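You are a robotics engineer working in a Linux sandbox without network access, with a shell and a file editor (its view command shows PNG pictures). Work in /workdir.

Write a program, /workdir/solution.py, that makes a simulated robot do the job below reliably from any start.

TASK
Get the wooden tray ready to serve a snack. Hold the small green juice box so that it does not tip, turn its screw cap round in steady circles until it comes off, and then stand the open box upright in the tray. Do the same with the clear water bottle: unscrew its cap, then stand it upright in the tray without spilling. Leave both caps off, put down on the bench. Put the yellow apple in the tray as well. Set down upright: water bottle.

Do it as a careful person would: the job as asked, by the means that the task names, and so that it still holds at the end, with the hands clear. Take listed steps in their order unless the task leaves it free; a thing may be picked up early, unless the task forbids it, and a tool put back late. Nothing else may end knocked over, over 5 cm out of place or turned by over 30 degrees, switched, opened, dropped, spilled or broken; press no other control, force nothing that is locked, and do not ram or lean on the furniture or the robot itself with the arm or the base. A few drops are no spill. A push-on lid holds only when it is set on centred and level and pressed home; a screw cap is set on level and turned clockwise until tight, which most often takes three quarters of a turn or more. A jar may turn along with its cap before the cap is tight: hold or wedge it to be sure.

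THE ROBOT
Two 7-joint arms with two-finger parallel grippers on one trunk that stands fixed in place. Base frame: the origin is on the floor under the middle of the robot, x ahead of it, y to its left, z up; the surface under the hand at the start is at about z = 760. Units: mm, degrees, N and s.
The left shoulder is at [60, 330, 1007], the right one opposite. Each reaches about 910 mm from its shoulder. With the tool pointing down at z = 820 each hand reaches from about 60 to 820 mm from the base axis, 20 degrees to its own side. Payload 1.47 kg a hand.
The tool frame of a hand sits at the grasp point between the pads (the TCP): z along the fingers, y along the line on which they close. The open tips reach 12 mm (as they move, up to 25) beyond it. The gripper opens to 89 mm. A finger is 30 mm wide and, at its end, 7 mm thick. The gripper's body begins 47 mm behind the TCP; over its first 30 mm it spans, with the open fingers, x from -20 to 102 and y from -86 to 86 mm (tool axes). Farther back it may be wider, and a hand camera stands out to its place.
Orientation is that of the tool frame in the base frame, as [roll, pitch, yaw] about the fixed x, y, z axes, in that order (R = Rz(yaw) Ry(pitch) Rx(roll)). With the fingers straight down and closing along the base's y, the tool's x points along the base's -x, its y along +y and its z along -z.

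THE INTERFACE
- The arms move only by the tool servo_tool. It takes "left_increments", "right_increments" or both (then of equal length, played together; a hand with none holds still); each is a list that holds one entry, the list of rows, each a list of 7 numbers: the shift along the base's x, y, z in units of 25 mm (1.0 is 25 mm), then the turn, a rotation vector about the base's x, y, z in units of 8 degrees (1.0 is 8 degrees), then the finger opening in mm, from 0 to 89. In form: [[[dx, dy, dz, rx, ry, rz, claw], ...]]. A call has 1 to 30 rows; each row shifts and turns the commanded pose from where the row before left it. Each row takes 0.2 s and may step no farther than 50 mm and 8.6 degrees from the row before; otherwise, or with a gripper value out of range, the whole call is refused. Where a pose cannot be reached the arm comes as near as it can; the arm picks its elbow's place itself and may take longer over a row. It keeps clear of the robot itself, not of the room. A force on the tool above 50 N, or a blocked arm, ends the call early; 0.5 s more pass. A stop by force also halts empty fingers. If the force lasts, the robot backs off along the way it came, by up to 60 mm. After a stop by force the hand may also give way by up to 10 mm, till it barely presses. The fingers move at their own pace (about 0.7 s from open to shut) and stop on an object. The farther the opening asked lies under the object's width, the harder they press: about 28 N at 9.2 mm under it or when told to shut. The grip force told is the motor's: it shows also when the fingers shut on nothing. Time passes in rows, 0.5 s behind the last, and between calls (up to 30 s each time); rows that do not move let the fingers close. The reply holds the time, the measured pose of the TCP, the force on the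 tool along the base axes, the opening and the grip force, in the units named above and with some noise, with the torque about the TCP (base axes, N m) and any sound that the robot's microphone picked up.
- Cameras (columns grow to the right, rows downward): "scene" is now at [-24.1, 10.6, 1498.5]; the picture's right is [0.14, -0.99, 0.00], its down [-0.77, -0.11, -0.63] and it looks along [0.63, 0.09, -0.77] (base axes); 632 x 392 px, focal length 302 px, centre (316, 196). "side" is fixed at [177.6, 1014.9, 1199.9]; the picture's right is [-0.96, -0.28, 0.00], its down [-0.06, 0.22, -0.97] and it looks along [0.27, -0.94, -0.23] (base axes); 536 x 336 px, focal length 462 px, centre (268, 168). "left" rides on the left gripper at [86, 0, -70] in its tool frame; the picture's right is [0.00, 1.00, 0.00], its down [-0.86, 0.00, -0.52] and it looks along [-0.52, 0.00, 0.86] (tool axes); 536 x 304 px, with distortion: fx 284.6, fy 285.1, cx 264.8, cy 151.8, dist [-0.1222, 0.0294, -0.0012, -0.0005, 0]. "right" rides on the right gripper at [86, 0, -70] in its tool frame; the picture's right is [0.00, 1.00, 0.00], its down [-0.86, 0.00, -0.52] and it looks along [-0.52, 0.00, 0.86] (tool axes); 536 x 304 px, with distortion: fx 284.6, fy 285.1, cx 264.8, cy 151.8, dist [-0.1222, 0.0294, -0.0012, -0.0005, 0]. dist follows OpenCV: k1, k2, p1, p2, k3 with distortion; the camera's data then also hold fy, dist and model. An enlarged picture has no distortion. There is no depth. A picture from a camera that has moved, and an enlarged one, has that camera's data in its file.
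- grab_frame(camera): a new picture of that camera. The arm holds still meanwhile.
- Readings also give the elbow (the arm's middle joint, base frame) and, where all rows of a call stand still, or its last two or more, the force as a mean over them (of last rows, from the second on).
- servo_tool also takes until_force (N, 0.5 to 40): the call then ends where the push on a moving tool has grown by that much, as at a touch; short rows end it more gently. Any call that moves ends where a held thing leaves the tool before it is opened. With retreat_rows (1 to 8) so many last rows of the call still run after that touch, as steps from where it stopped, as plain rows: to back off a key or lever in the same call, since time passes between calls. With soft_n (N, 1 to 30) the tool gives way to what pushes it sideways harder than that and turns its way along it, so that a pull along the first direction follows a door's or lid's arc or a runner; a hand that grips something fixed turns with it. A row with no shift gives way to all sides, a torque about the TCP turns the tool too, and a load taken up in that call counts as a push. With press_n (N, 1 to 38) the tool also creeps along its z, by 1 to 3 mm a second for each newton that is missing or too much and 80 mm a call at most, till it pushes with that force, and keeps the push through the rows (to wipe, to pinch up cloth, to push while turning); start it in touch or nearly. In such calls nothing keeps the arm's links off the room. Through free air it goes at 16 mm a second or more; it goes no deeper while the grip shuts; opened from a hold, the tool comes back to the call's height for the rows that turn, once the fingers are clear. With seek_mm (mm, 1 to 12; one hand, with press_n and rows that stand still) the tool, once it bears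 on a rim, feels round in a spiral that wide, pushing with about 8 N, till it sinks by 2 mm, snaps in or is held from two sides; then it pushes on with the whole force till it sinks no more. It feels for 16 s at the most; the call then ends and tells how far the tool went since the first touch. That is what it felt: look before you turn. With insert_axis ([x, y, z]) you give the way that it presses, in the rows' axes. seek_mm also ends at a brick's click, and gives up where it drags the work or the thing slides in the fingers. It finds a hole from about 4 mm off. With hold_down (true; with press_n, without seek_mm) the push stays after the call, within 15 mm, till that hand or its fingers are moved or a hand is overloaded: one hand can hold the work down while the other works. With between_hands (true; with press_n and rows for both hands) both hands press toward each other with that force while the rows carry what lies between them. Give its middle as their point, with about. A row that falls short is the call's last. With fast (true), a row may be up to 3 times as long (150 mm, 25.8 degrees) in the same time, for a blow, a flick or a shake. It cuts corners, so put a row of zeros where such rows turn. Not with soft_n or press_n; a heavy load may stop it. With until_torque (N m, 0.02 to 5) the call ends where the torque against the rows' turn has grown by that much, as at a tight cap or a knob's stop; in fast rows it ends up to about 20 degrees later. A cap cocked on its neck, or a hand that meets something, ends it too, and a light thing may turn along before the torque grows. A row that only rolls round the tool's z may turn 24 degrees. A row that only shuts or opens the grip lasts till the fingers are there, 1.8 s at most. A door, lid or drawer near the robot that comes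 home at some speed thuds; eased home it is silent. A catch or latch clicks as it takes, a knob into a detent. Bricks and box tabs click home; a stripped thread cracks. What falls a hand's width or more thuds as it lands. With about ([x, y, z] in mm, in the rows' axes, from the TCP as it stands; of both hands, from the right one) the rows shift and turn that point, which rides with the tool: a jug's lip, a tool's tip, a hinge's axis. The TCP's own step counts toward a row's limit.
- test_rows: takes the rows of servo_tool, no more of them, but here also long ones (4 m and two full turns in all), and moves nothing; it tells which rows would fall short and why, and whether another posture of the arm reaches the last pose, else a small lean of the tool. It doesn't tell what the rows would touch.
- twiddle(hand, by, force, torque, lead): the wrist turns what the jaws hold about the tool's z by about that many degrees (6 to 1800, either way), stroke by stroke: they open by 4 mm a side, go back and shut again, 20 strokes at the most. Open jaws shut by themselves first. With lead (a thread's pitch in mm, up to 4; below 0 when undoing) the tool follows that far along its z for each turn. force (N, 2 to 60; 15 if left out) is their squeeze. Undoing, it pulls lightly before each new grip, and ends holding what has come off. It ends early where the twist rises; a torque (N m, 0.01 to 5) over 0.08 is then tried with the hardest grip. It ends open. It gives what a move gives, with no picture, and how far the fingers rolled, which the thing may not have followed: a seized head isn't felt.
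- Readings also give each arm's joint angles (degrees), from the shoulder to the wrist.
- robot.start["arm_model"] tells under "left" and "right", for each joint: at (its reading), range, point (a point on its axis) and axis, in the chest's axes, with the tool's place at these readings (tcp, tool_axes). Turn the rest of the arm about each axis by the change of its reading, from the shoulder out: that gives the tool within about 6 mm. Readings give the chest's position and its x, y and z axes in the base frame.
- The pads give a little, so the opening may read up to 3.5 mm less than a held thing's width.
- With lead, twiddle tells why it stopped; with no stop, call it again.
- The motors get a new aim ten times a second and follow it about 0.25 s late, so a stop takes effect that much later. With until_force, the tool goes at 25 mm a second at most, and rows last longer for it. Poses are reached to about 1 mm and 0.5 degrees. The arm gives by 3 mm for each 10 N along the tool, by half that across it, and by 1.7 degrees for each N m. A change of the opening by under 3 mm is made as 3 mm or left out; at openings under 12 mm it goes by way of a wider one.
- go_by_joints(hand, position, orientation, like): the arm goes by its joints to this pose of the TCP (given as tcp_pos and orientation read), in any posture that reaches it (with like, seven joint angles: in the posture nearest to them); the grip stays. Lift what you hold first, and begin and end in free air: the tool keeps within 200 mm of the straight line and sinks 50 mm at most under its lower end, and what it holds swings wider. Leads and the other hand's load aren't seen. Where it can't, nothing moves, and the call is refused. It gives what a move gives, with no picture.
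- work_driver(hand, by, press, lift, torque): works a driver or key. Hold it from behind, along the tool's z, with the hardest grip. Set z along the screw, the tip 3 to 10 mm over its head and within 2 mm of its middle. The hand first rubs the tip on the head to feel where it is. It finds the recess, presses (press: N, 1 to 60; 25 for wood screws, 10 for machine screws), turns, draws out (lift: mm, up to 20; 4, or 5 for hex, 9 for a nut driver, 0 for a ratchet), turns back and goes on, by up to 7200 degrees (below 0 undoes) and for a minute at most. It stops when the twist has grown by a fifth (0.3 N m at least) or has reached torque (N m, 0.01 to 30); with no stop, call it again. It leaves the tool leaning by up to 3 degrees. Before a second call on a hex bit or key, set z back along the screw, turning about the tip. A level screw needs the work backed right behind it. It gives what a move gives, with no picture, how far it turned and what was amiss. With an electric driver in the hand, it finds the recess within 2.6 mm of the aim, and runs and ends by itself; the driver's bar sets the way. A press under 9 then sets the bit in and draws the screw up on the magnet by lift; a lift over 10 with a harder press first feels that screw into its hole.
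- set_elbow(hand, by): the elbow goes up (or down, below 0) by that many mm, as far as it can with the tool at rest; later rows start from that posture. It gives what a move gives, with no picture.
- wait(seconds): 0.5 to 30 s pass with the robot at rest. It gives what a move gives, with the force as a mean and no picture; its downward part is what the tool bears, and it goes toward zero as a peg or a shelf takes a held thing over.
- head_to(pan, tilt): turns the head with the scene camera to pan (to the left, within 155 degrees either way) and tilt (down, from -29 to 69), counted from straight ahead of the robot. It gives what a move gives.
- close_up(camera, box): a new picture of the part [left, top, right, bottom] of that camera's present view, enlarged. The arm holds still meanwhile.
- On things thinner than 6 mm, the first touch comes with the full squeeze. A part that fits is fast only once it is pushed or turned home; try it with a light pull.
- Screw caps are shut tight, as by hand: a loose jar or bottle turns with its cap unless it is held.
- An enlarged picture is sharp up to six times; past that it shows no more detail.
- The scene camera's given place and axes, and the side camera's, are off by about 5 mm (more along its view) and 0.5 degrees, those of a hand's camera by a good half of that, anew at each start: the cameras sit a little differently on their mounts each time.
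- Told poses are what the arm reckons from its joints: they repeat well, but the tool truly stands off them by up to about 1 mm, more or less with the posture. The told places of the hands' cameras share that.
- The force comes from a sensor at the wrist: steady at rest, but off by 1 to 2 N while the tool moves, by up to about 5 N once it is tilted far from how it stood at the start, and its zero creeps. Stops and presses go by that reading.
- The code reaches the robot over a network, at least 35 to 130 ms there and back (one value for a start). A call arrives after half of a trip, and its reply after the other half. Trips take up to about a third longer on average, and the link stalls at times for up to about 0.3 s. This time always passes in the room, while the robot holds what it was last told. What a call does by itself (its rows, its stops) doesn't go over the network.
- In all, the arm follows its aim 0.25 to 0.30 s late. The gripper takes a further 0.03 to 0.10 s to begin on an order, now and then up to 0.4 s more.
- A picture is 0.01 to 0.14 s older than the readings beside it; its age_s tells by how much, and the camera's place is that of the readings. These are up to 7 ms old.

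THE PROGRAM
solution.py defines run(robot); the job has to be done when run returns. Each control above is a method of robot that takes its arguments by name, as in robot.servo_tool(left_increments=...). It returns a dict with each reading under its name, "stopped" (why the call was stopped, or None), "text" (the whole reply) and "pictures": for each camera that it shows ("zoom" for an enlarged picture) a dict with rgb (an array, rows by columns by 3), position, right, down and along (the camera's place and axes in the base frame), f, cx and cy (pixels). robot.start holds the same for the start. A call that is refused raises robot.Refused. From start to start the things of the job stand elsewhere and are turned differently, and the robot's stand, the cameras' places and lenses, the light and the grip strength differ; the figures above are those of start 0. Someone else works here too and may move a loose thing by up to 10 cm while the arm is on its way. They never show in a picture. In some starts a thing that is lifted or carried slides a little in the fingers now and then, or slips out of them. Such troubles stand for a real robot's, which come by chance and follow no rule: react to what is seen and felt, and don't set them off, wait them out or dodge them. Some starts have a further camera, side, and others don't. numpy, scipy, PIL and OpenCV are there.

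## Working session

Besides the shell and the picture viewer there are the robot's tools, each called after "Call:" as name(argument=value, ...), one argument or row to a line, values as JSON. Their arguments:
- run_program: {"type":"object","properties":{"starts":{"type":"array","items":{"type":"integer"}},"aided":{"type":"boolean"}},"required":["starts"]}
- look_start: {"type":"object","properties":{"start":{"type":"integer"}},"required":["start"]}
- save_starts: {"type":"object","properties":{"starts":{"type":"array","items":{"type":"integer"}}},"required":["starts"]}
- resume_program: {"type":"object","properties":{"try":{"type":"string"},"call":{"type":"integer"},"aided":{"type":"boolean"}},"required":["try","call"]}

Start 0 reads:
t: 0.0
left_tcp_pos: [328.7, 212.2, 1130.6]
left_orientation: [180.0, 0.0, 180.0]
left_force: [0.0, 0.0, 0.0]
left_torque: [0.0, 0.0, 0.0]
left_opening: 88.8
left_gripper_force: 0.0
left_joint angles: [60.8, -38.4, -23.0, 119.9, -14.1, 96.0, -139.1]
left_elbow: [8.1, 466.0, 1267.0]
right_tcp_pos: [380.8, -91.3, 1147.8]
right_orientation: [180.0, 0.1, 179.9]
right_force: [0.0, 0.0, 0.0]
right_torque: [0.0, 0.0, 0.0]
right_opening: 88.8
right_gripper_force: 0.1
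right_joint angles: [44.1, -13.3, -6.2, 101.1, -1.5, 92.1, -141.9]
right_elbow: [52.0, -346.0, 1303.9]
chest position: [-0.1, 0.1, 1007.0]
chest axes: [[1.0, 0.0, 0.0], [0.0, 1.0, 0.0], [0.0, 0.0, 1.0]]
head pan, tilt: [7.8, 50.7]
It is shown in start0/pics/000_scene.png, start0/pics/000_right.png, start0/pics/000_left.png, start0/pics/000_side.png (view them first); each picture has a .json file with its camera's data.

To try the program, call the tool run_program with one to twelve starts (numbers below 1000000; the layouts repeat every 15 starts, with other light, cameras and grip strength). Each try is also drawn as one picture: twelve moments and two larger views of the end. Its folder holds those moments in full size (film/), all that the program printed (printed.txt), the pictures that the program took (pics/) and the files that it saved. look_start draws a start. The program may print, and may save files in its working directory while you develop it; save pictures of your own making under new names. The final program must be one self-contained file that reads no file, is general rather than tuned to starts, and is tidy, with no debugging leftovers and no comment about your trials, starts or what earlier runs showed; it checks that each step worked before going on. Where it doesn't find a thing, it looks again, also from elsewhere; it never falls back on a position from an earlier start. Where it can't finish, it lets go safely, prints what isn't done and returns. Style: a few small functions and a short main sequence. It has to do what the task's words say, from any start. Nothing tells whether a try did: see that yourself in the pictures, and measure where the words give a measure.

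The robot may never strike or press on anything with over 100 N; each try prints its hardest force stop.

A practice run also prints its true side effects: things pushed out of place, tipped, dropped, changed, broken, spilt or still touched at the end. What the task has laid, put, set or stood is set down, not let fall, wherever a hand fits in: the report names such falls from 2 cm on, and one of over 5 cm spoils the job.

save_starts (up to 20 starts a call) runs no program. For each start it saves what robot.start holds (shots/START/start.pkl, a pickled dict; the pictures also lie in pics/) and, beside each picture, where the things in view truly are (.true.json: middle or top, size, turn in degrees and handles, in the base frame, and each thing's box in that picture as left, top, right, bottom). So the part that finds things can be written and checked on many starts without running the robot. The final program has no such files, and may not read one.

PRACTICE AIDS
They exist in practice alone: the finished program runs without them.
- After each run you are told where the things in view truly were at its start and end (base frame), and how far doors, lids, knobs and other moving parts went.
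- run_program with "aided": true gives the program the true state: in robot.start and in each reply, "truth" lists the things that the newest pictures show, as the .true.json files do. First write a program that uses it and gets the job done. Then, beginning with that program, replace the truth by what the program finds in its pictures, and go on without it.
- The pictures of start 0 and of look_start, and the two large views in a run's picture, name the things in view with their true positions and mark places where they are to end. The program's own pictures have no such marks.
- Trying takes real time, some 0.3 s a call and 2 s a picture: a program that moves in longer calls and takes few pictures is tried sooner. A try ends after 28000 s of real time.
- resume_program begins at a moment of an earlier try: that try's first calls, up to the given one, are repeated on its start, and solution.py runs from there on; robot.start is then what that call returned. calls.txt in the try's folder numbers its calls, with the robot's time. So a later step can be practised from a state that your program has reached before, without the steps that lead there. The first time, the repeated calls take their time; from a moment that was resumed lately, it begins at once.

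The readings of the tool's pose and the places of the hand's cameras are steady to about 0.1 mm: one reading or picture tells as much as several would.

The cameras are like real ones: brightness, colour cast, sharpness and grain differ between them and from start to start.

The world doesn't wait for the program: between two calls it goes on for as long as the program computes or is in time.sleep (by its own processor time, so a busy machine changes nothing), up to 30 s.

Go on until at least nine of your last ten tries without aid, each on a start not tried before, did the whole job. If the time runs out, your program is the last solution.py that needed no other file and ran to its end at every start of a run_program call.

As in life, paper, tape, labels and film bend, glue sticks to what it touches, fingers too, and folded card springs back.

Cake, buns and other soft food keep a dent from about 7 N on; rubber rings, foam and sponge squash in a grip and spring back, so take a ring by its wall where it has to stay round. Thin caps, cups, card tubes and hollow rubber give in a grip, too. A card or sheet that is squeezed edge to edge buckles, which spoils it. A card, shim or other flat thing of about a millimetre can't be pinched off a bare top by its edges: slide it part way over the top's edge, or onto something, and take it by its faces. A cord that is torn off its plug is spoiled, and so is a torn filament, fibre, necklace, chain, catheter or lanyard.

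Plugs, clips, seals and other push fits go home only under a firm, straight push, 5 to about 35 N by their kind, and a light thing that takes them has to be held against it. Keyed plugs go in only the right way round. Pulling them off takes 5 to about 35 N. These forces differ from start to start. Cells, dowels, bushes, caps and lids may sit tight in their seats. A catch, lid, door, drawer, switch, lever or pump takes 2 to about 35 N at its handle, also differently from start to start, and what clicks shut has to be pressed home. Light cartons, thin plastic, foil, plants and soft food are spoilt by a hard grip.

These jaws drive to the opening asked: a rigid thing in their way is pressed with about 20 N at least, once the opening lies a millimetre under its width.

```bash
cd /workdir; ls -laR . | head -50; cat start0/pics/*.json; nproc; python3 -c "import cv2, scipy, numpy; print(cv2.__version__, scipy.__version__, numpy.__version__)"; pip list 2>/dev/null
```

```text
.:
total 16
drwxr-xr-x  4 agent agent 4096 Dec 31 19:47 .
drwxr-xr-x 22 root  root  4096 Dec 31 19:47 ..
drwxr-xr-x  2 agent agent 4096 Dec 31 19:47 pics
drwxr-xr-x  3 agent agent 4096 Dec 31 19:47 start0

./pics:
total 8
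drwxr-xr-x 2 agent agent 4096 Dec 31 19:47 .
drwxr-xr-x 4 agent agent 4096 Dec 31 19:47 ..

./start0:
total 12
drwxr-xr-x 3 agent agent 4096 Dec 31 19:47 .
drwxr-xr-x 4 agent agent 4096 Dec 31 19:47 ..
drwxr-xr-x 2 agent agent 4096 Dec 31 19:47 pics

./start0/pics:
total 1160
drwxr-xr-x 2 agent agent   4096 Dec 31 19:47 .
drwxr-xr-x 3 agent agent   4096 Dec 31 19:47 ..
-rw-r--r-- 1 agent agent    271 Jan  1  1970 000_left.json
-rw-r--r-- 1 agent agent 221763 Jan  1  1970 000_left.png
-rw-r--r-- 1 agent agent    274 Jan  1  1970 000_right.json
-rw-r--r-- 1 agent agent 195550 Jan  1  1970 000_right.png
-rw-r--r-- 1 agent agent    194 Jan  1  1970 000_scene.json
-rw-r--r-- 1 agent agent 432366 Jan  1  1970 000_scene.png
-rw-r--r-- 1 agent agent    197 Jan  1  1970 000_side.json
-rw-r--r-- 1 agent agent 303850 Jan  1  1970 000_side.png
{"position": [242.7, 211.7, 1200.7], "right": [-0.0003, 1.0, -0.0], "down": [0.8553, 0.0003, 0.5181], "along": [0.5181, 0.0001, -0.8553], "f": 284.6, "cx": 264.8, "cy": 151.8, "fy": 285.1, "dist": [-0.1222, 0.0294, -0.0012, -0.0005, 0], "model": "radial", "age_s": 0.021}{"position": [294.6, -90.8, 1217.6], "right": [0.0005, 1.0, -0.0005], "down": [0.8543, -0.0002, 0.5199], "along": [0.5199, -0.0008, -0.8543], "f": 284.6, "cx": 264.8, "cy": 151.8, "fy": 285.1, "dist": [-0.1222, 0.0294, -0.0012, -0.0005, 0], "model": "radial", "age_s": 0.02}{"position": [-24.1, 10.6, 1498.5], "right": [0.1359, -0.9907, 0.0], "down": [-0.7662, -0.1051, -0.634], "along": [0.6281, 0.0861, -0.7733], "f": 302.1, "cx": 316.0, "cy": 196.0, "age_s": 0.029}{"position": [177.6, 1014.9, 1199.9], "right": [-0.961, -0.2767, 0.0], "down": [-0.0629, 0.2183, -0.9738], "along": [0.2695, -0.9358, -0.2272], "f": 461.6, "cx": 268.0, "cy": 168.0, "age_s": 0.043}2
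4.12.0 1.16.1 2.3.5
```

View /workdir/start0/pics/000_scene.png

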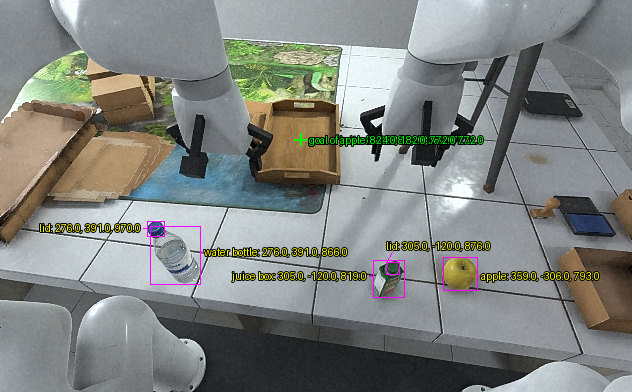

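View /workdir/start0/pics/000_right.png

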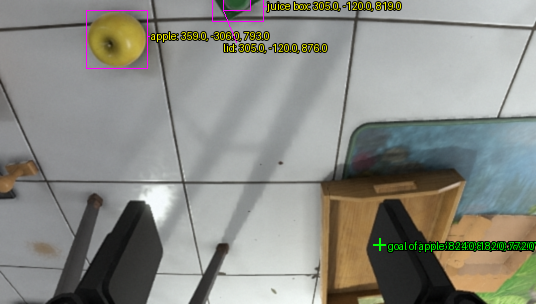

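View /workdir/start0/pics/000_left.png

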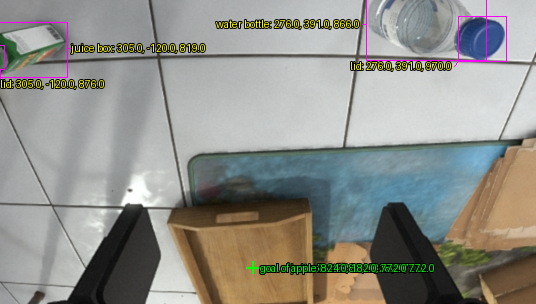

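View /workdir/start0/pics/000_side.png

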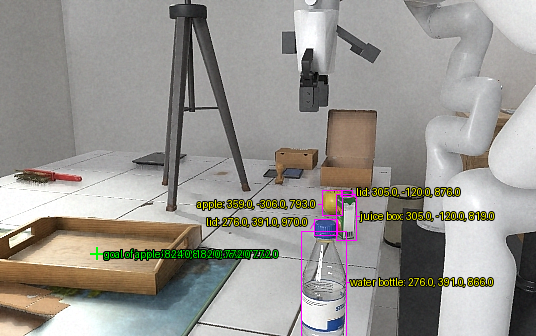

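Call:
save_starts(
  starts=[0,1,2,3,4,5,6,7,8,9,10,11,12,13,14],
)

```text
shots/0: start.pkl, pics/000_scene.true.json, pics/000_right.true.json, pics/000_left.true.json, pics/000_side.true.json
shots/1: start.pkl, pics/000_scene.true.json, pics/000_right.true.json, pics/000_left.true.json, pics/000_side.true.json
shots/2: start.pkl, pics/000_scene.true.json, pics/000_right.true.json, pics/000_left.true.json, pics/000_side.true.json
shots/3: start.pkl, pics/000_scene.true.json, pics/000_right.true.json, pics/000_left.true.json, pics/000_side.true.json
shots/4: start.pkl, pics/000_scene.true.json, pics/000_right.true.json, pics/000_left.true.json, pics/000_side.true.json
shots/5: start.pkl, pics/000_scene.true.json, pics/000_right.true.json, pics/000_left.true.json, pics/000_side.true.json
shots/6: start.pkl, pics/000_scene.true.json, pics/000_right.true.json, pics/000_left.true.json, pics/000_side.true.json
shots/7: start.pkl, pics/000_scene.true.json, pics/000_right.true.json, pics/000_left.true.json, pics/000_side.true.json
shots/8: start.pkl, pics/000_scene.true.json, pics/000_right.true.json, pics/000_left.true.json, pics/000_side.true.json
shots/9: start.pkl, pics/000_scene.true.json, pics/000_right.true.json, pics/000_left.true.json, pics/000_side.true.json
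shots/10: start.pkl, pics/000_scene.true.json, pics/000_right.true.json, pics/000_left.true.json, pics/000_side.true.json
shots/11: start.pkl, pics/000_scene.true.json, pics/000_right.true.json, pics/000_left.true.json, pics/000_side.true.json
shots/12: start.pkl, pics/000_scene.true.json, pics/000_right.true.json, pics/000_left.true.json, pics/000_side.true.json
shots/13: start.pkl, pics/000_scene.true.json, pics/000_right.true.json, pics/000_left.true.json, pics/000_side.true.json
shots/14: start.pkl, pics/000_scene.true.json, pics/000_right.true.json, pics/000_left.true.json, pics/000_side.true.json
```

```bash
cd /workdir; ls -R shots | head -60; cat shots/0/pics/*true.json
```

```text
shots:
0
1
10
11
12
13
14
2
3
4
5
6
7
8
9

shots/0:
pics
start.pkl

shots/0/pics:
000_left.json
000_left.png
000_left.true.json
000_right.json
000_right.png
000_right.true.json
000_scene.json
000_scene.png
000_scene.true.json
000_side.json
000_side.png
000_side.true.json

shots/1:
pics
start.pkl

shots/1/pics:
000_left.json
000_left.png
000_left.true.json
000_right.json
000_right.png
000_right.true.json
000_scene.json
000_scene.png
000_scene.true.json
000_side.json
000_side.png
000_side.true.json

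shots/10:
pics
start.pkl

shots/10/pics:
000_left.json
000_left.png
{"time_s": 0.0, "things": [{"name": "juice box", "centre": [305.0, -120.0, 819.0], "size": [48.0, 38.0, 118.0], "yaw": -59.0, "tilt": 0, "foot_top_z": [760.0, 878.0], "box": [-14, 22, 67, 77]}, {"name": "tray", "top": [824.0, 182.0, 772.0], "size": [368.0, 248.0], "yaw": 6.0}, {"name": "water bottle", "centre": [276.0, 391.0, 866.0], "size": [64.0, 64.0, 213.0], "yaw": -90.0, "tilt": 0, "foot_top_z": [760.0, 973.0], "box": [366, -12, 486, 60]}, {"name": "apple", "centre": [359.0, -306.0, 793.0], "size": [75.0, 75.0, 66.0], "yaw": -148.0, "tilt": 0, "foot_top_z": [760.0, 826.0]}, {"name": "lid", "centre": [276.0, 391.0, 970.0], "size": [32.0, 32.0, 13.0], "yaw": -90.0, "tilt": 0, "foot_top_z": [963.0, 976.0], "box": [458, 16, 506, 61]}, {"name": "lid", "centre": [305.0, -120.0, 876.0], "size": [27.0, 27.0, 11.0], "yaw": -59.0, "tilt": 0, "foot_top_z": [870.0, 881.0], "box": [-13, 45, 4, 69]}]}{"time_s": 0.0, "things": [{"name": "juice box", "centre": [305.0, -120.0, 819.0], "size": [48.0, 38.0, 118.0], "yaw": -59.0, "tilt": 0, "foot_top_z": [760.0, 878.0], "box": [212, -19, 263, 21]}, {"name": "tray", "top": [824.0, 182.0, 772.0], "size": [368.0, 248.0], "yaw": 6.0}, {"name": "water bottle", "centre": [276.0, 391.0, 866.0], "size": [64.0, 64.0, 213.0], "yaw": -90.0, "tilt": 0, "foot_top_z": [760.0, 973.0]}, {"name": "apple", "centre": [359.0, -306.0, 793.0], "size": [75.0, 75.0, 66.0], "yaw": -148.0, "tilt": 0, "foot_top_z": [760.0, 826.0], "box": [86, 10, 147, 68]}, {"name": "lid", "centre": [276.0, 391.0, 970.0], "size": [32.0, 32.0, 13.0], "yaw": -90.0, "tilt": 0, "foot_top_z": [963.0, 976.0]}, {"name": "lid", "centre": [305.0, -120.0, 876.0], "size": [27.0, 27.0, 11.0], "yaw": -59.0, "tilt": 0, "foot_top_z":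 [870.0, 881.0], "box": [223, -18, 250, 10]}]}{"time_s": 0.0, "things": [{"name": "juice box", "centre": [305.0, -120.0, 819.0], "size": [48.0, 38.0, 118.0], "yaw": -59.0, "tilt": 0, "foot_top_z": [760.0, 878.0], "box": [373, 260, 404, 297]}, {"name": "tray", "top": [824.0, 182.0, 772.0], "size": [368.0, 248.0], "yaw": 6.0}, {"name": "water bottle", "centre": [276.0, 391.0, 866.0], "size": [64.0, 64.0, 213.0], "yaw": -90.0, "tilt": 0, "foot_top_z": [760.0, 973.0], "box": [150, 226, 200, 284]}, {"name": "apple", "centre": [359.0, -306.0, 793.0], "size": [75.0, 75.0, 66.0], "yaw": -148.0, "tilt": 0, "foot_top_z": [760.0, 826.0], "box": [443, 257, 477, 290]}, {"name": "lid", "centre": [276.0, 391.0, 970.0], "size": [32.0, 32.0, 13.0], "yaw": -90.0, "tilt": 0, "foot_top_z": [963.0, 976.0], "box": [147, 221, 164, 236]}, {"name": "lid", "centre": [305.0, -120.0, 876.0], "size": [27.0, 27.0, 11.0], "yaw": -59.0, "tilt": 0, "foot_top_z": [870.0, 881.0], "box": [386, 262, 399, 274]}]}{"time_s": 0.0, "things": [{"name": "juice box", "centre": [305.0, -120.0, 819.0], "size": [48.0, 38.0, 118.0], "yaw": -59.0, "tilt": 0, "foot_top_z": [760.0, 878.0], "box": [336, 194, 356, 240]}, {"name": "tray", "top": [824.0, 182.0, 772.0], "size": [368.0, 248.0], "yaw": 6.0}, {"name": "water bottle", "centre": [276.0, 391.0, 866.0], "size": [64.0, 64.0, 213.0], "yaw": -90.0, "tilt": 0, "foot_top_z": [760.0, 973.0], "box": [301, 231, 346, 336]}, {"name": "apple", "centre": [359.0, -306.0, 793.0], "size": [75.0, 75.0, 66.0], "yaw": -148.0, "tilt": 0, "foot_top_z": [760.0, 826.0], "box": [322, 190, 342, 215]}, {"name": "lid", "centre": [276.0, 391.0, 970.0], "size": [32.0, 32.0, 13.0], "yaw": -90.0, "tilt": 0, "foot_top_z": [963.0, 976.0], "box": [314, 219, 337, 235]}, {"name": "lid", "centre": [305.0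, -120.0, 876.0], "size": [27.0, 27.0, 11.0], "yaw": -59.0, "tilt": 0, "foot_top_z": [870.0, 881.0], "box": [341, 190, 352, 196]}]}
```

```bash
cd /workdir; mkdir -p tools view; cat > tools/summ.py <<'E'
import json,pickle,sys,numpy as np
from PIL import Image
starts=[int(a) for a in sys.argv[1:]]
for s in starts:
    st=pickle.load(open(f'shots/{s}/start.pkl','rb'))
    t=json.load(open(f'shots/{s}/pics/000_scene.true.json'))['things']
    print('---',s,list(st['pictures']), st['left_tcp_pos'],st['right_tcp_pos'],st.get('chest position'), st.get('head pan, tilt'))
    for x in t:
        print('  ',x['name'],x.get('centre',x.get('top')),x['size'],x['yaw'],x.get('foot_top_z'))
E
python3 tools/summ.py $(seq 0 14); python3 - <<'E'
import pickle,pprint
st=pickle.load(open('/workdir/shots/0/start.pkl','rb'))
for k,v in st.items():
    if k=='pictures':
        for c,p in v.items(): print(c,{a:(b if a!='rgb' else b.shape) for a,b in p.items()})
    else: print(k, v)
E
```

```text
--- 0 ['scene', 'right', 'left', 'side'] [328.7, 212.2, 1130.6] [380.8, -91.3, 1147.8] [-0.1, 0.1, 1007.0] [7.8, 50.7]
   juice box [305.0, -120.0, 819.0] [48.0, 38.0, 118.0] -59.0 [760.0, 878.0]
   tray [824.0, 182.0, 772.0] [368.0, 248.0] 6.0 None
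   water bottle [276.0, 391.0, 866.0] [64.0, 64.0, 213.0] -90.0 [760.0, 973.0]
   apple [359.0, -306.0, 793.0] [75.0, 75.0, 66.0] -148.0 [760.0, 826.0]
   lid [276.0, 391.0, 970.0] [32.0, 32.0, 13.0] -90.0 [963.0, 976.0]
   lid [305.0, -120.0, 876.0] [27.0, 27.0, 11.0] -59.0 [870.0, 881.0]
--- 1 ['scene', 'right', 'left', 'side'] [376.7, 106.0, 1176.8] [355.8, -162.1, 1120.0] [-0.1, -0.1, 1006.9] None
   juice box [386.0, -97.0, 819.0] [48.0, 38.0, 118.0] -70.0 [760.0, 878.0]
   tray [746.0, -2.0, 772.0] [368.0, 248.0] 139.0 None
   water bottle [347.0, -2.0, 866.0] [64.0, 64.0, 213.0] 26.0 [760.0, 973.0]
   apple [467.0, -295.0, 793.0] [75.0, 75.0, 66.0] -91.0 [760.0, 826.0]
   lid [347.0, -2.0, 970.0] [32.0, 32.0, 13.0] 26.0 [963.0, 976.0]
   lid [386.0, -97.0, 876.0] [27.0, 27.0, 11.0] -70.0 [870.0, 881.0]
--- 2 ['scene', 'right', 'left', 'side'] [401.7, 437.8, 1211.1] [386.6, -62.1, 1156.4] [0.0, 0.1, 1006.9] None
   juice box [371.0, 193.0, 819.0] [48.0, 38.0, 118.0] 82.0 [760.0, 878.0]
   tray [736.0, 176.0, 772.0] [368.0, 248.0] -176.0 None
   water bottle [407.0, 341.0, 866.0] [64.0, 64.0, 213.0] -17.0 [760.0, 973.0]
   apple [314.0, -154.0, 793.0] [75.0, 75.0, 66.0] -158.0 [760.0, 826.0]
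   lid [407.0, 341.0, 970.0] [32.0, 32.0, 13.0] -17.0 [963.0, 976.0]
   lid [371.0, 193.0, 876.0] [27.0, 27.0, 11.0] 82.0 [870.0, 881.0]
--- 3 ['scene', 'right', 'left', 'side'] [323.9, 220.4, 1213.7] [376.5, -104.7, 1121.9] [0.0, 0.1, 1006.9] None
   juice box [342.0, 2.0, 819.0] [48.0, 38.0, 118.0] -110.0 [760.0, 878.0]
   tray [810.0, 49.0, 772.0] [368.0, 248.0] 163.0 None
   water bottle [444.0, 341.0, 866.0] [64.0, 64.0, 213.0] -30.0 [760.0, 973.0]
   apple [404.0, -343.0, 793.0] [75.0, 75.0, 66.0] 109.0 [760.0, 826.0]
   lid [342.0, 2.0, 876.0] [27.0, 27.0, 11.0] -110.0 [870.0, 881.0]
   lid [444.0, 341.0, 970.0] [32.0, 32.0, 13.0] -30.0 [963.0, 976.0]
--- 4 ['scene', 'right', 'left', 'side'] [313.1, 235.5, 1163.4] [460.8, -45.1, 1103.5] [0.1, -0.0, 1006.9] None
   juice box [351.0, 34.0, 819.0] [48.0, 38.0, 118.0] 76.0 [760.0, 878.0]
   tray [590.0, 183.0, 772.0] [368.0, 248.0] 91.0 None
   water bottle [372.0, 284.0, 866.0] [64.0, 64.0, 213.0] -110.0 [760.0, 973.0]
   apple [283.0, -222.0, 793.0] [75.0, 75.0, 66.0] -40.0 [760.0, 826.0]
   lid [372.0, 284.0, 970.0] [32.0, 32.0, 13.0] -110.0 [963.0, 976.0]
   lid [351.0, 34.0, 876.0] [27.0, 27.0, 11.0] 76.0 [870.0, 881.0]
   wooden tray [590.0, 183.0, 794.0] [400.0, 280.0, 62.0] 91.0 [763.0, 825.0]
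--- 5 ['scene', 'right', 'left', 'side'] [389.4, 250.2, 1123.9] [376.9, -104.9, 1137.7] [-0.0, -0.1, 1007.1] None
   juice box [299.0, -16.0, 819.0] [48.0, 38.0, 118.0] -105.0 [760.0, 878.0]
   tray [739.0, 199.0, 772.0] [368.0, 248.0] -179.0 None
   water bottle [369.0, 117.0, 866.0] [64.0, 64.0, 213.0] -178.0 [760.0, 973.0]
   apple [408.0, -235.0, 793.0] [75.0, 75.0, 66.0] -178.0 [760.0, 826.0]
   lid [369.0, 117.0, 970.0] [32.0, 32.0, 13.0] -178.0 [963.0, 976.0]
   lid [299.0, -16.0, 876.0] [27.0, 27.0, 11.0] -105.0 [870.0, 881.0]
--- 6 ['scene', 'right', 'left', 'side'] [350.4, 173.2, 1136.1] [380.6, -89.0, 1128.3] [0.2, -0.1, 1007.2] None
   juice box [308.0, 205.0, 819.0] [48.0, 38.0, 118.0] -130.0 [760.0, 878.0]
   tray [795.0, 75.0, 772.0] [368.0, 248.0] 52.0 None
   water bottle [426.0, 49.0, 866.0] [64.0, 64.0, 213.0] 135.0 [760.0, 973.0]
   apple [433.0, -104.0, 793.0] [75.0, 75.0, 66.0] 10.0 [760.0, 826.0]
   lid [426.0, 49.0, 970.0] [32.0, 32.0, 13.0] 135.0 [963.0, 976.0]
   lid [308.0, 205.0, 876.0] [27.0, 27.0, 11.0] -130.0 [870.0, 881.0]
--- 7 ['scene', 'right', 'left', 'side'] [307.1, 241.5, 1190.4] [379.1, -97.1, 1159.3] [0.0, 0.2, 1007.1] None
   juice box [510.0, 246.0, 819.0] [48.0, 38.0, 118.0] 147.0 [760.0, 878.0]
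   tray [799.0, 176.0, 772.0] [368.0, 248.0] 4.0 None
   water bottle [379.0, 30.0, 866.0] [64.0, 64.0, 213.0] -78.0 [760.0, 973.0]
   apple [403.0, -239.0, 793.0] [75.0, 75.0, 66.0] -131.0 [760.0, 826.0]
   lid [379.0, 30.0, 970.0] [32.0, 32.0, 13.0] -78.0 [963.0, 976.0]
   lid [510.0, 246.0, 876.0] [27.0, 27.0, 11.0] 147.0 [870.0, 881.0]
--- 8 ['scene', 'right', 'left', 'side'] [362.6, 147.7, 1137.1] [361.0, -152.5, 1164.9] [-0.1, -0.1, 1007.0] None
   juice box [480.0, -209.0, 819.0] [48.0, 38.0, 118.0] 90.0 [760.0, 878.0]
   tray [855.0, -9.0, 772.0] [368.0, 248.0] 69.0 None
   water bottle [419.0, 342.0, 866.0] [64.0, 64.0, 213.0] -103.0 [760.0, 973.0]
   apple [362.0, -123.0, 793.0] [75.0, 75.0, 66.0] -167.0 [760.0, 826.0]
   lid [419.0, 342.0, 970.0] [32.0, 32.0, 13.0] -103.0 [963.0, 976.0]
   lid [480.0, -209.0, 876.0] [27.0, 27.0, 11.0] 90.0 [870.0, 881.0]
--- 9 ['scene', 'right', 'left', 'side'] [338.5, 196.2, 1146.4] [368.9, -130.9, 1188.6] [0.0, 0.1, 1007.0] None
   juice box [302.0, -17.0, 819.0] [48.0, 38.0, 118.0] 138.0 [760.0, 878.0]
   tray [818.0, 49.0, 772.0] [368.0, 248.0] 115.0 None
   water bottle [420.0, 304.0, 866.0] [64.0, 64.0, 213.0] 149.0 [760.0, 973.0]
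   apple [359.0, -195.0, 793.0] [75.0, 75.0, 66.0] -167.0 [760.0, 826.0]
   lid [420.0, 304.0, 970.0] [32.0, 32.0, 13.0] 149.0 [963.0, 976.0]
   lid [302.0, -17.0, 876.0] [27.0, 27.0, 11.0] 138.0 [870.0, 881.0]
--- 10 ['scene', 'right', 'left', 'side'] [340.1, 194.5, 1214.4] [352.7, -170.1, 1107.8] [0.0, 0.1, 1007.0] None
   juice box [378.0, -42.0, 819.0] [48.0, 38.0, 118.0] -18.0 [760.0, 878.0]
   tray [779.0, 118.0, 772.0] [368.0, 248.0] -53.0 None
   water bottle [477.0, 97.0, 866.0] [64.0, 64.0, 213.0] 2.0 [760.0, 973.0]
   apple [450.0, -316.0, 793.0] [75.0, 75.0, 66.0] 86.0 [760.0, 826.0]
   lid [378.0, -42.0, 876.0] [27.0, 27.0, 11.0] -18.0 [870.0, 881.0]
   lid [477.0, 97.0, 970.0] [32.0, 32.0, 13.0] 2.0 [963.0, 976.0]
--- 11 ['scene', 'right', 'left', 'side'] [336.3, 200.4, 1183.4] [381.5, -88.3, 1112.5] [-0.0, -0.1, 1006.9] None
   juice box [440.0, -86.0, 819.0] [48.0, 38.0, 118.0] -25.0 [760.0, 878.0]
   tray [671.0, 153.0, 772.0] [368.0, 248.0] 0.0 None
   water bottle [369.0, 111.0, 866.0] [64.0, 64.0, 213.0] -3.0 [760.0, 973.0]
   apple [394.0, -178.0, 793.0] [75.0, 75.0, 66.0] -126.0 [760.0, 826.0]
   lid [369.0, 111.0, 970.0] [32.0, 32.0, 13.0] -3.0 [963.0, 976.0]
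   lid [440.0, -86.0, 876.0] [27.0, 27.0, 11.0] -25.0 [870.0, 881.0]
--- 12 ['scene', 'right', 'left', 'side'] [320.1, 225.4, 1158.8] [318.5, -37.0, 1172.8] [-0.0, -0.0, 1007.0] None
   juice box [307.0, 88.0, 819.0] [48.0, 38.0, 118.0] 91.0 [760.0, 878.0]
   tray [807.0, 160.0, 772.0] [368.0, 248.0] -94.0 None
   water bottle [446.0, 218.0, 866.0] [64.0, 64.0, 213.0] 177.0 [760.0, 973.0]
   apple [438.0, -241.0, 793.0] [75.0, 75.0, 66.0] -169.0 [760.0, 826.0]
   lid [446.0, 218.0, 970.0] [32.0, 32.0, 13.0] 177.0 [963.0, 976.0]
   lid [307.0, 88.0, 876.0] [27.0, 27.0, 11.0] 91.0 [870.0, 881.0]
--- 13 ['scene', 'right', 'left', 'side'] [337.3, 198.8, 1132.7] [383.1, -81.9, 1201.1] [0.1, 0.1, 1007.0] None
   juice box [396.0, -150.0, 819.0] [48.0, 38.0, 118.0] 18.0 [760.0, 878.0]
   tray [807.0, 141.0, 772.0] [368.0, 248.0] 11.0 None
   water bottle [405.0, 425.0, 866.0] [64.0, 64.0, 213.0] 14.0 [760.0, 973.0]
   apple [451.0, -306.0, 793.0] [75.0, 75.0, 66.0] -93.0 [760.0, 826.0]
   lid [405.0, 425.0, 970.0] [32.0, 32.0, 13.0] 14.0 [963.0, 976.0]
   lid [396.0, -150.0, 876.0] [27.0, 27.0, 11.0] 18.0 [870.0, 881.0]
--- 14 ['scene', 'right', 'left', 'side'] [356.7, 159.7, 1196.8] [349.9, -174.4, 1205.6] [-0.0, -0.0, 1006.9] None
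   juice box [306.0, -203.0, 819.0] [48.0, 38.0, 118.0] -29.0 [760.0, 878.0]
   tray [811.0, 49.0, 772.0] [368.0, 248.0] 35.0 None
   water bottle [428.0, 234.0, 866.0] [64.0, 64.0, 213.0] 122.0 [760.0, 973.0]
   apple [338.0, -365.0, 793.0] [75.0, 75.0, 66.0] 42.0 [760.0, 826.0]
   lid [428.0, 234.0, 970.0] [32.0, 32.0, 13.0] 122.0 [963.0, 976.0]
   lid [306.0, -203.0, 876.0] [27.0, 27.0, 11.0] -29.0 [870.0, 881.0]
stopped None
text t: 0.0
left_tcp_pos: [328.7, 212.2, 1130.6]
left_orientation: [180.0, 0.0, 180.0]
left_force: [0.0, 0.0, 0.0]
left_torque: [0.0, 0.0, 0.0]
left_opening: 88.8
left_gripper_force: 0.0
left_joint angles: [60.8, -38.4, -23.0, 119.9, -14.1, 96.0, -139.1]
left_elbow: [8.1, 466.0, 1267.0]
right_tcp_pos: [380.8, -91.3, 1147.8]
right_orientation: [180.0, 0.1, 179.9]
right_force: [0.0, 0.0, 0.0]
right_torque: [0.0, 0.0, 0.0]
right_opening: 88.8
right_gripper_force: 0.1
right_joint angles: [44.1, -13.3, -6.2, 101.1, -1.5, 92.1, -141.9]
right_elbow: [52.0, -346.0, 1303.9]
chest position: [-0.1, 0.1, 1007.0]
chest axes: [[1.0, 0.0, 0.0], [0.0, 1.0, 0.0], [0.0, 0.0, 1.0]]
head pan, tilt: [7.8, 50.7]
t 0.0
left_tcp_pos [328.7, 212.2, 1130.6]
left_orientation [180.0, 0.0, 180.0]
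left_force [0.0, 0.0, 0.0]
left_torque [0.0, 0.0, 0.0]
left_opening 88.8
left_gripper_force 0.0
left_joint angles [60.8, -38.4, -23.0, 119.9, -14.1, 96.0, -139.1]
left_elbow [8.1, 466.0, 1267.0]
right_tcp_pos [380.8, -91.3, 1147.8]
right_orientation [180.0, 0.1, 179.9]
right_force [0.0, 0.0, 0.0]
right_torque [0.0, 0.0, 0.0]
right_opening 88.8
right_gripper_force 0.1
right_joint angles [44.1, -13.3, -6.2, 101.1, -1.5, 92.1, -141.9]
right_elbow [52.0, -346.0, 1303.9]
chest position [-0.1, 0.1, 1007.0]
chest axes [[1.0, 0.0, 0.0], [0.0, 1.0, 0.0], [0.0, 0.0, 1.0]]
head pan, tilt [7.8, 50.7]
scene {'position': array([ -24.1,   10.6, 1498.5]), 'right': array([ 0.1359, -0.9907,  0.    ]), 'down': array([-0.7662, -0.1051, -0.634 ]), 'along': array([ 0.6281,  0.0861, -0.7733]), 'f': 302.1, 'cx': 316.0, 'cy': 196.0, 'age_s': 0.029, 'rgb': (392, 632, 3)}
right {'position': array([ 294.6,  -90.8, 1217.6]), 'right': array([ 5.e-04,  1.e+00, -5.e-04]), 'down': array([ 8.543e-01, -2.000e-04,  5.199e-01]), 'along': array([ 5.199e-01, -8.000e-04, -8.543e-01]), 'f': 284.6, 'cx': 264.8, 'cy': 151.8, 'fy': 285.1, 'dist': array([-0.1222,  0.0294, -0.0012, -0.0005,  0.    ]), 'model': 'radial', 'age_s': 0.02, 'rgb': (304, 536, 3)}
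left {'position': array([ 242.7,  211.7, 1200.7]), 'right': array([-3.e-04,  1.e+00, -0.e+00]), 'down': array([8.553e-01, 3.000e-04, 5.181e-01]), 'along': array([ 5.181e-01,  1.000e-04, -8.553e-01]), 'f': 284.6, 'cx': 264.8, 'cy': 151.8, 'fy': 285.1, 'dist': array([-0.1222,  0.0294, -0.0012, -0.0005,  0.    ]), 'model': 'radial', 'age_s': 0.021, 'rgb': (304, 536, 3)}
side {'position': array([ 177.6, 1014.9, 1199.9]), 'right': array([-0.961 , -0.2767,  0.    ]), 'down': array([-0.0629,  0.2183, -0.9738]), 'along': array([ 0.2695, -0.9358, -0.2272]), 'f': 461.6, 'cx': 268.0, 'cy': 168.0, 'age_s': 0.043, 'rgb': (336, 536, 3)}
arm_model {'left': {'at': [60.79, -38.38, -22.96, 119.89, -14.11, 96.04, -139.12], 'range': [[-175.0, 175.0], [-116.0, 118.0], [-175.0, 175.0], [-3.0, 181.0], [-175.0, 175.0], [-95.0, 178.0], [-175.0, 175.0]], 'point': [[60.0, 330.0, 0.0], [60.0, 330.0, 0.0], [-28.8, 488.8, 229.7], [7.6, 465.7, 259.7], [271.4, 262.1, 370.4], [271.4, 262.1, 370.4], [328.8, 212.4, 273.3]], 'axis': [[0.0, 0.0, -1.0], [0.8728, 0.488, 0.0], [0.303, -0.5419, -0.7839], [0.6544, 0.7163, -0.2422], [-0.7516, 0.6512, -0.1049], [0.6548, 0.7558, 0.0002], [0.0002, -0.0004, 1.0]], 'slides': [False, False, False, False, False, False, False], 'tcp': [328.8, 212.4, 123.5], 'tool_axes': [[-1.0, 0.0005, 0.0002], [0.0005, 1.0, 0.0004], [-0.0002, 0.0004, -1.0]]}, 'right': {'at': [44.1, -13.32, -6.17, 101.08, -1.5, 92.07, -141.91], 'range': [[-175.0, 175.0], [-116.0, 118.0], [-175.0, 175.0], [-3.0, 181.0], [-175.0, 175.0], [-95.0, 178.0], [-175.0, 175.0]], 'point': [[60.0, -330.0, 0.0], [60.0, -330.0, 0.0], [11.5, -377.0, 285.1], [51.9, -345.7, 297.1], [320.4, -138.1, 387.5], [320.4, -138.1, 387.5], [380.4, -91.3, 290.6]], 'axis': [[0.0, 0.0, 1.0], [-0.6959, 0.7181, 0.0], [-0.1654, -0.1603,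 0.9731], [-0.6167, 0.7868, 0.0248], [0.7871, 0.6157, 0.0377], [-0.6161, 0.7876, -0.0013], [0.0021, -0.0001, -1.0]], 'slides': [False, False, False, False, False, False, False], 'tcp': [380.8, -91.3, 140.8], 'tool_axes': [[-1.0, 0.001, -0.0021], [0.001, 1.0, -0.0001], [0.0021, -0.0001, -1.0]]}}
```

```bash
cd /workdir; python3 - <<'E'
from PIL import Image,ImageDraw
for k in range(3):
    W=Image.new('RGB',(632*3,392*2))
    for i in range(5):
        s=k*5+i
        im=Image.open(f'shots/{s}/pics/000_scene.png').convert('RGB')
        ImageDraw.Draw(im).text((5,5),str(s),fill=(255,0,0))
        W.paste(im,(632*(i%3),392*(i//3)))
    W.save(f'view/m{k}.png')
E
```

```text
(no output)
```

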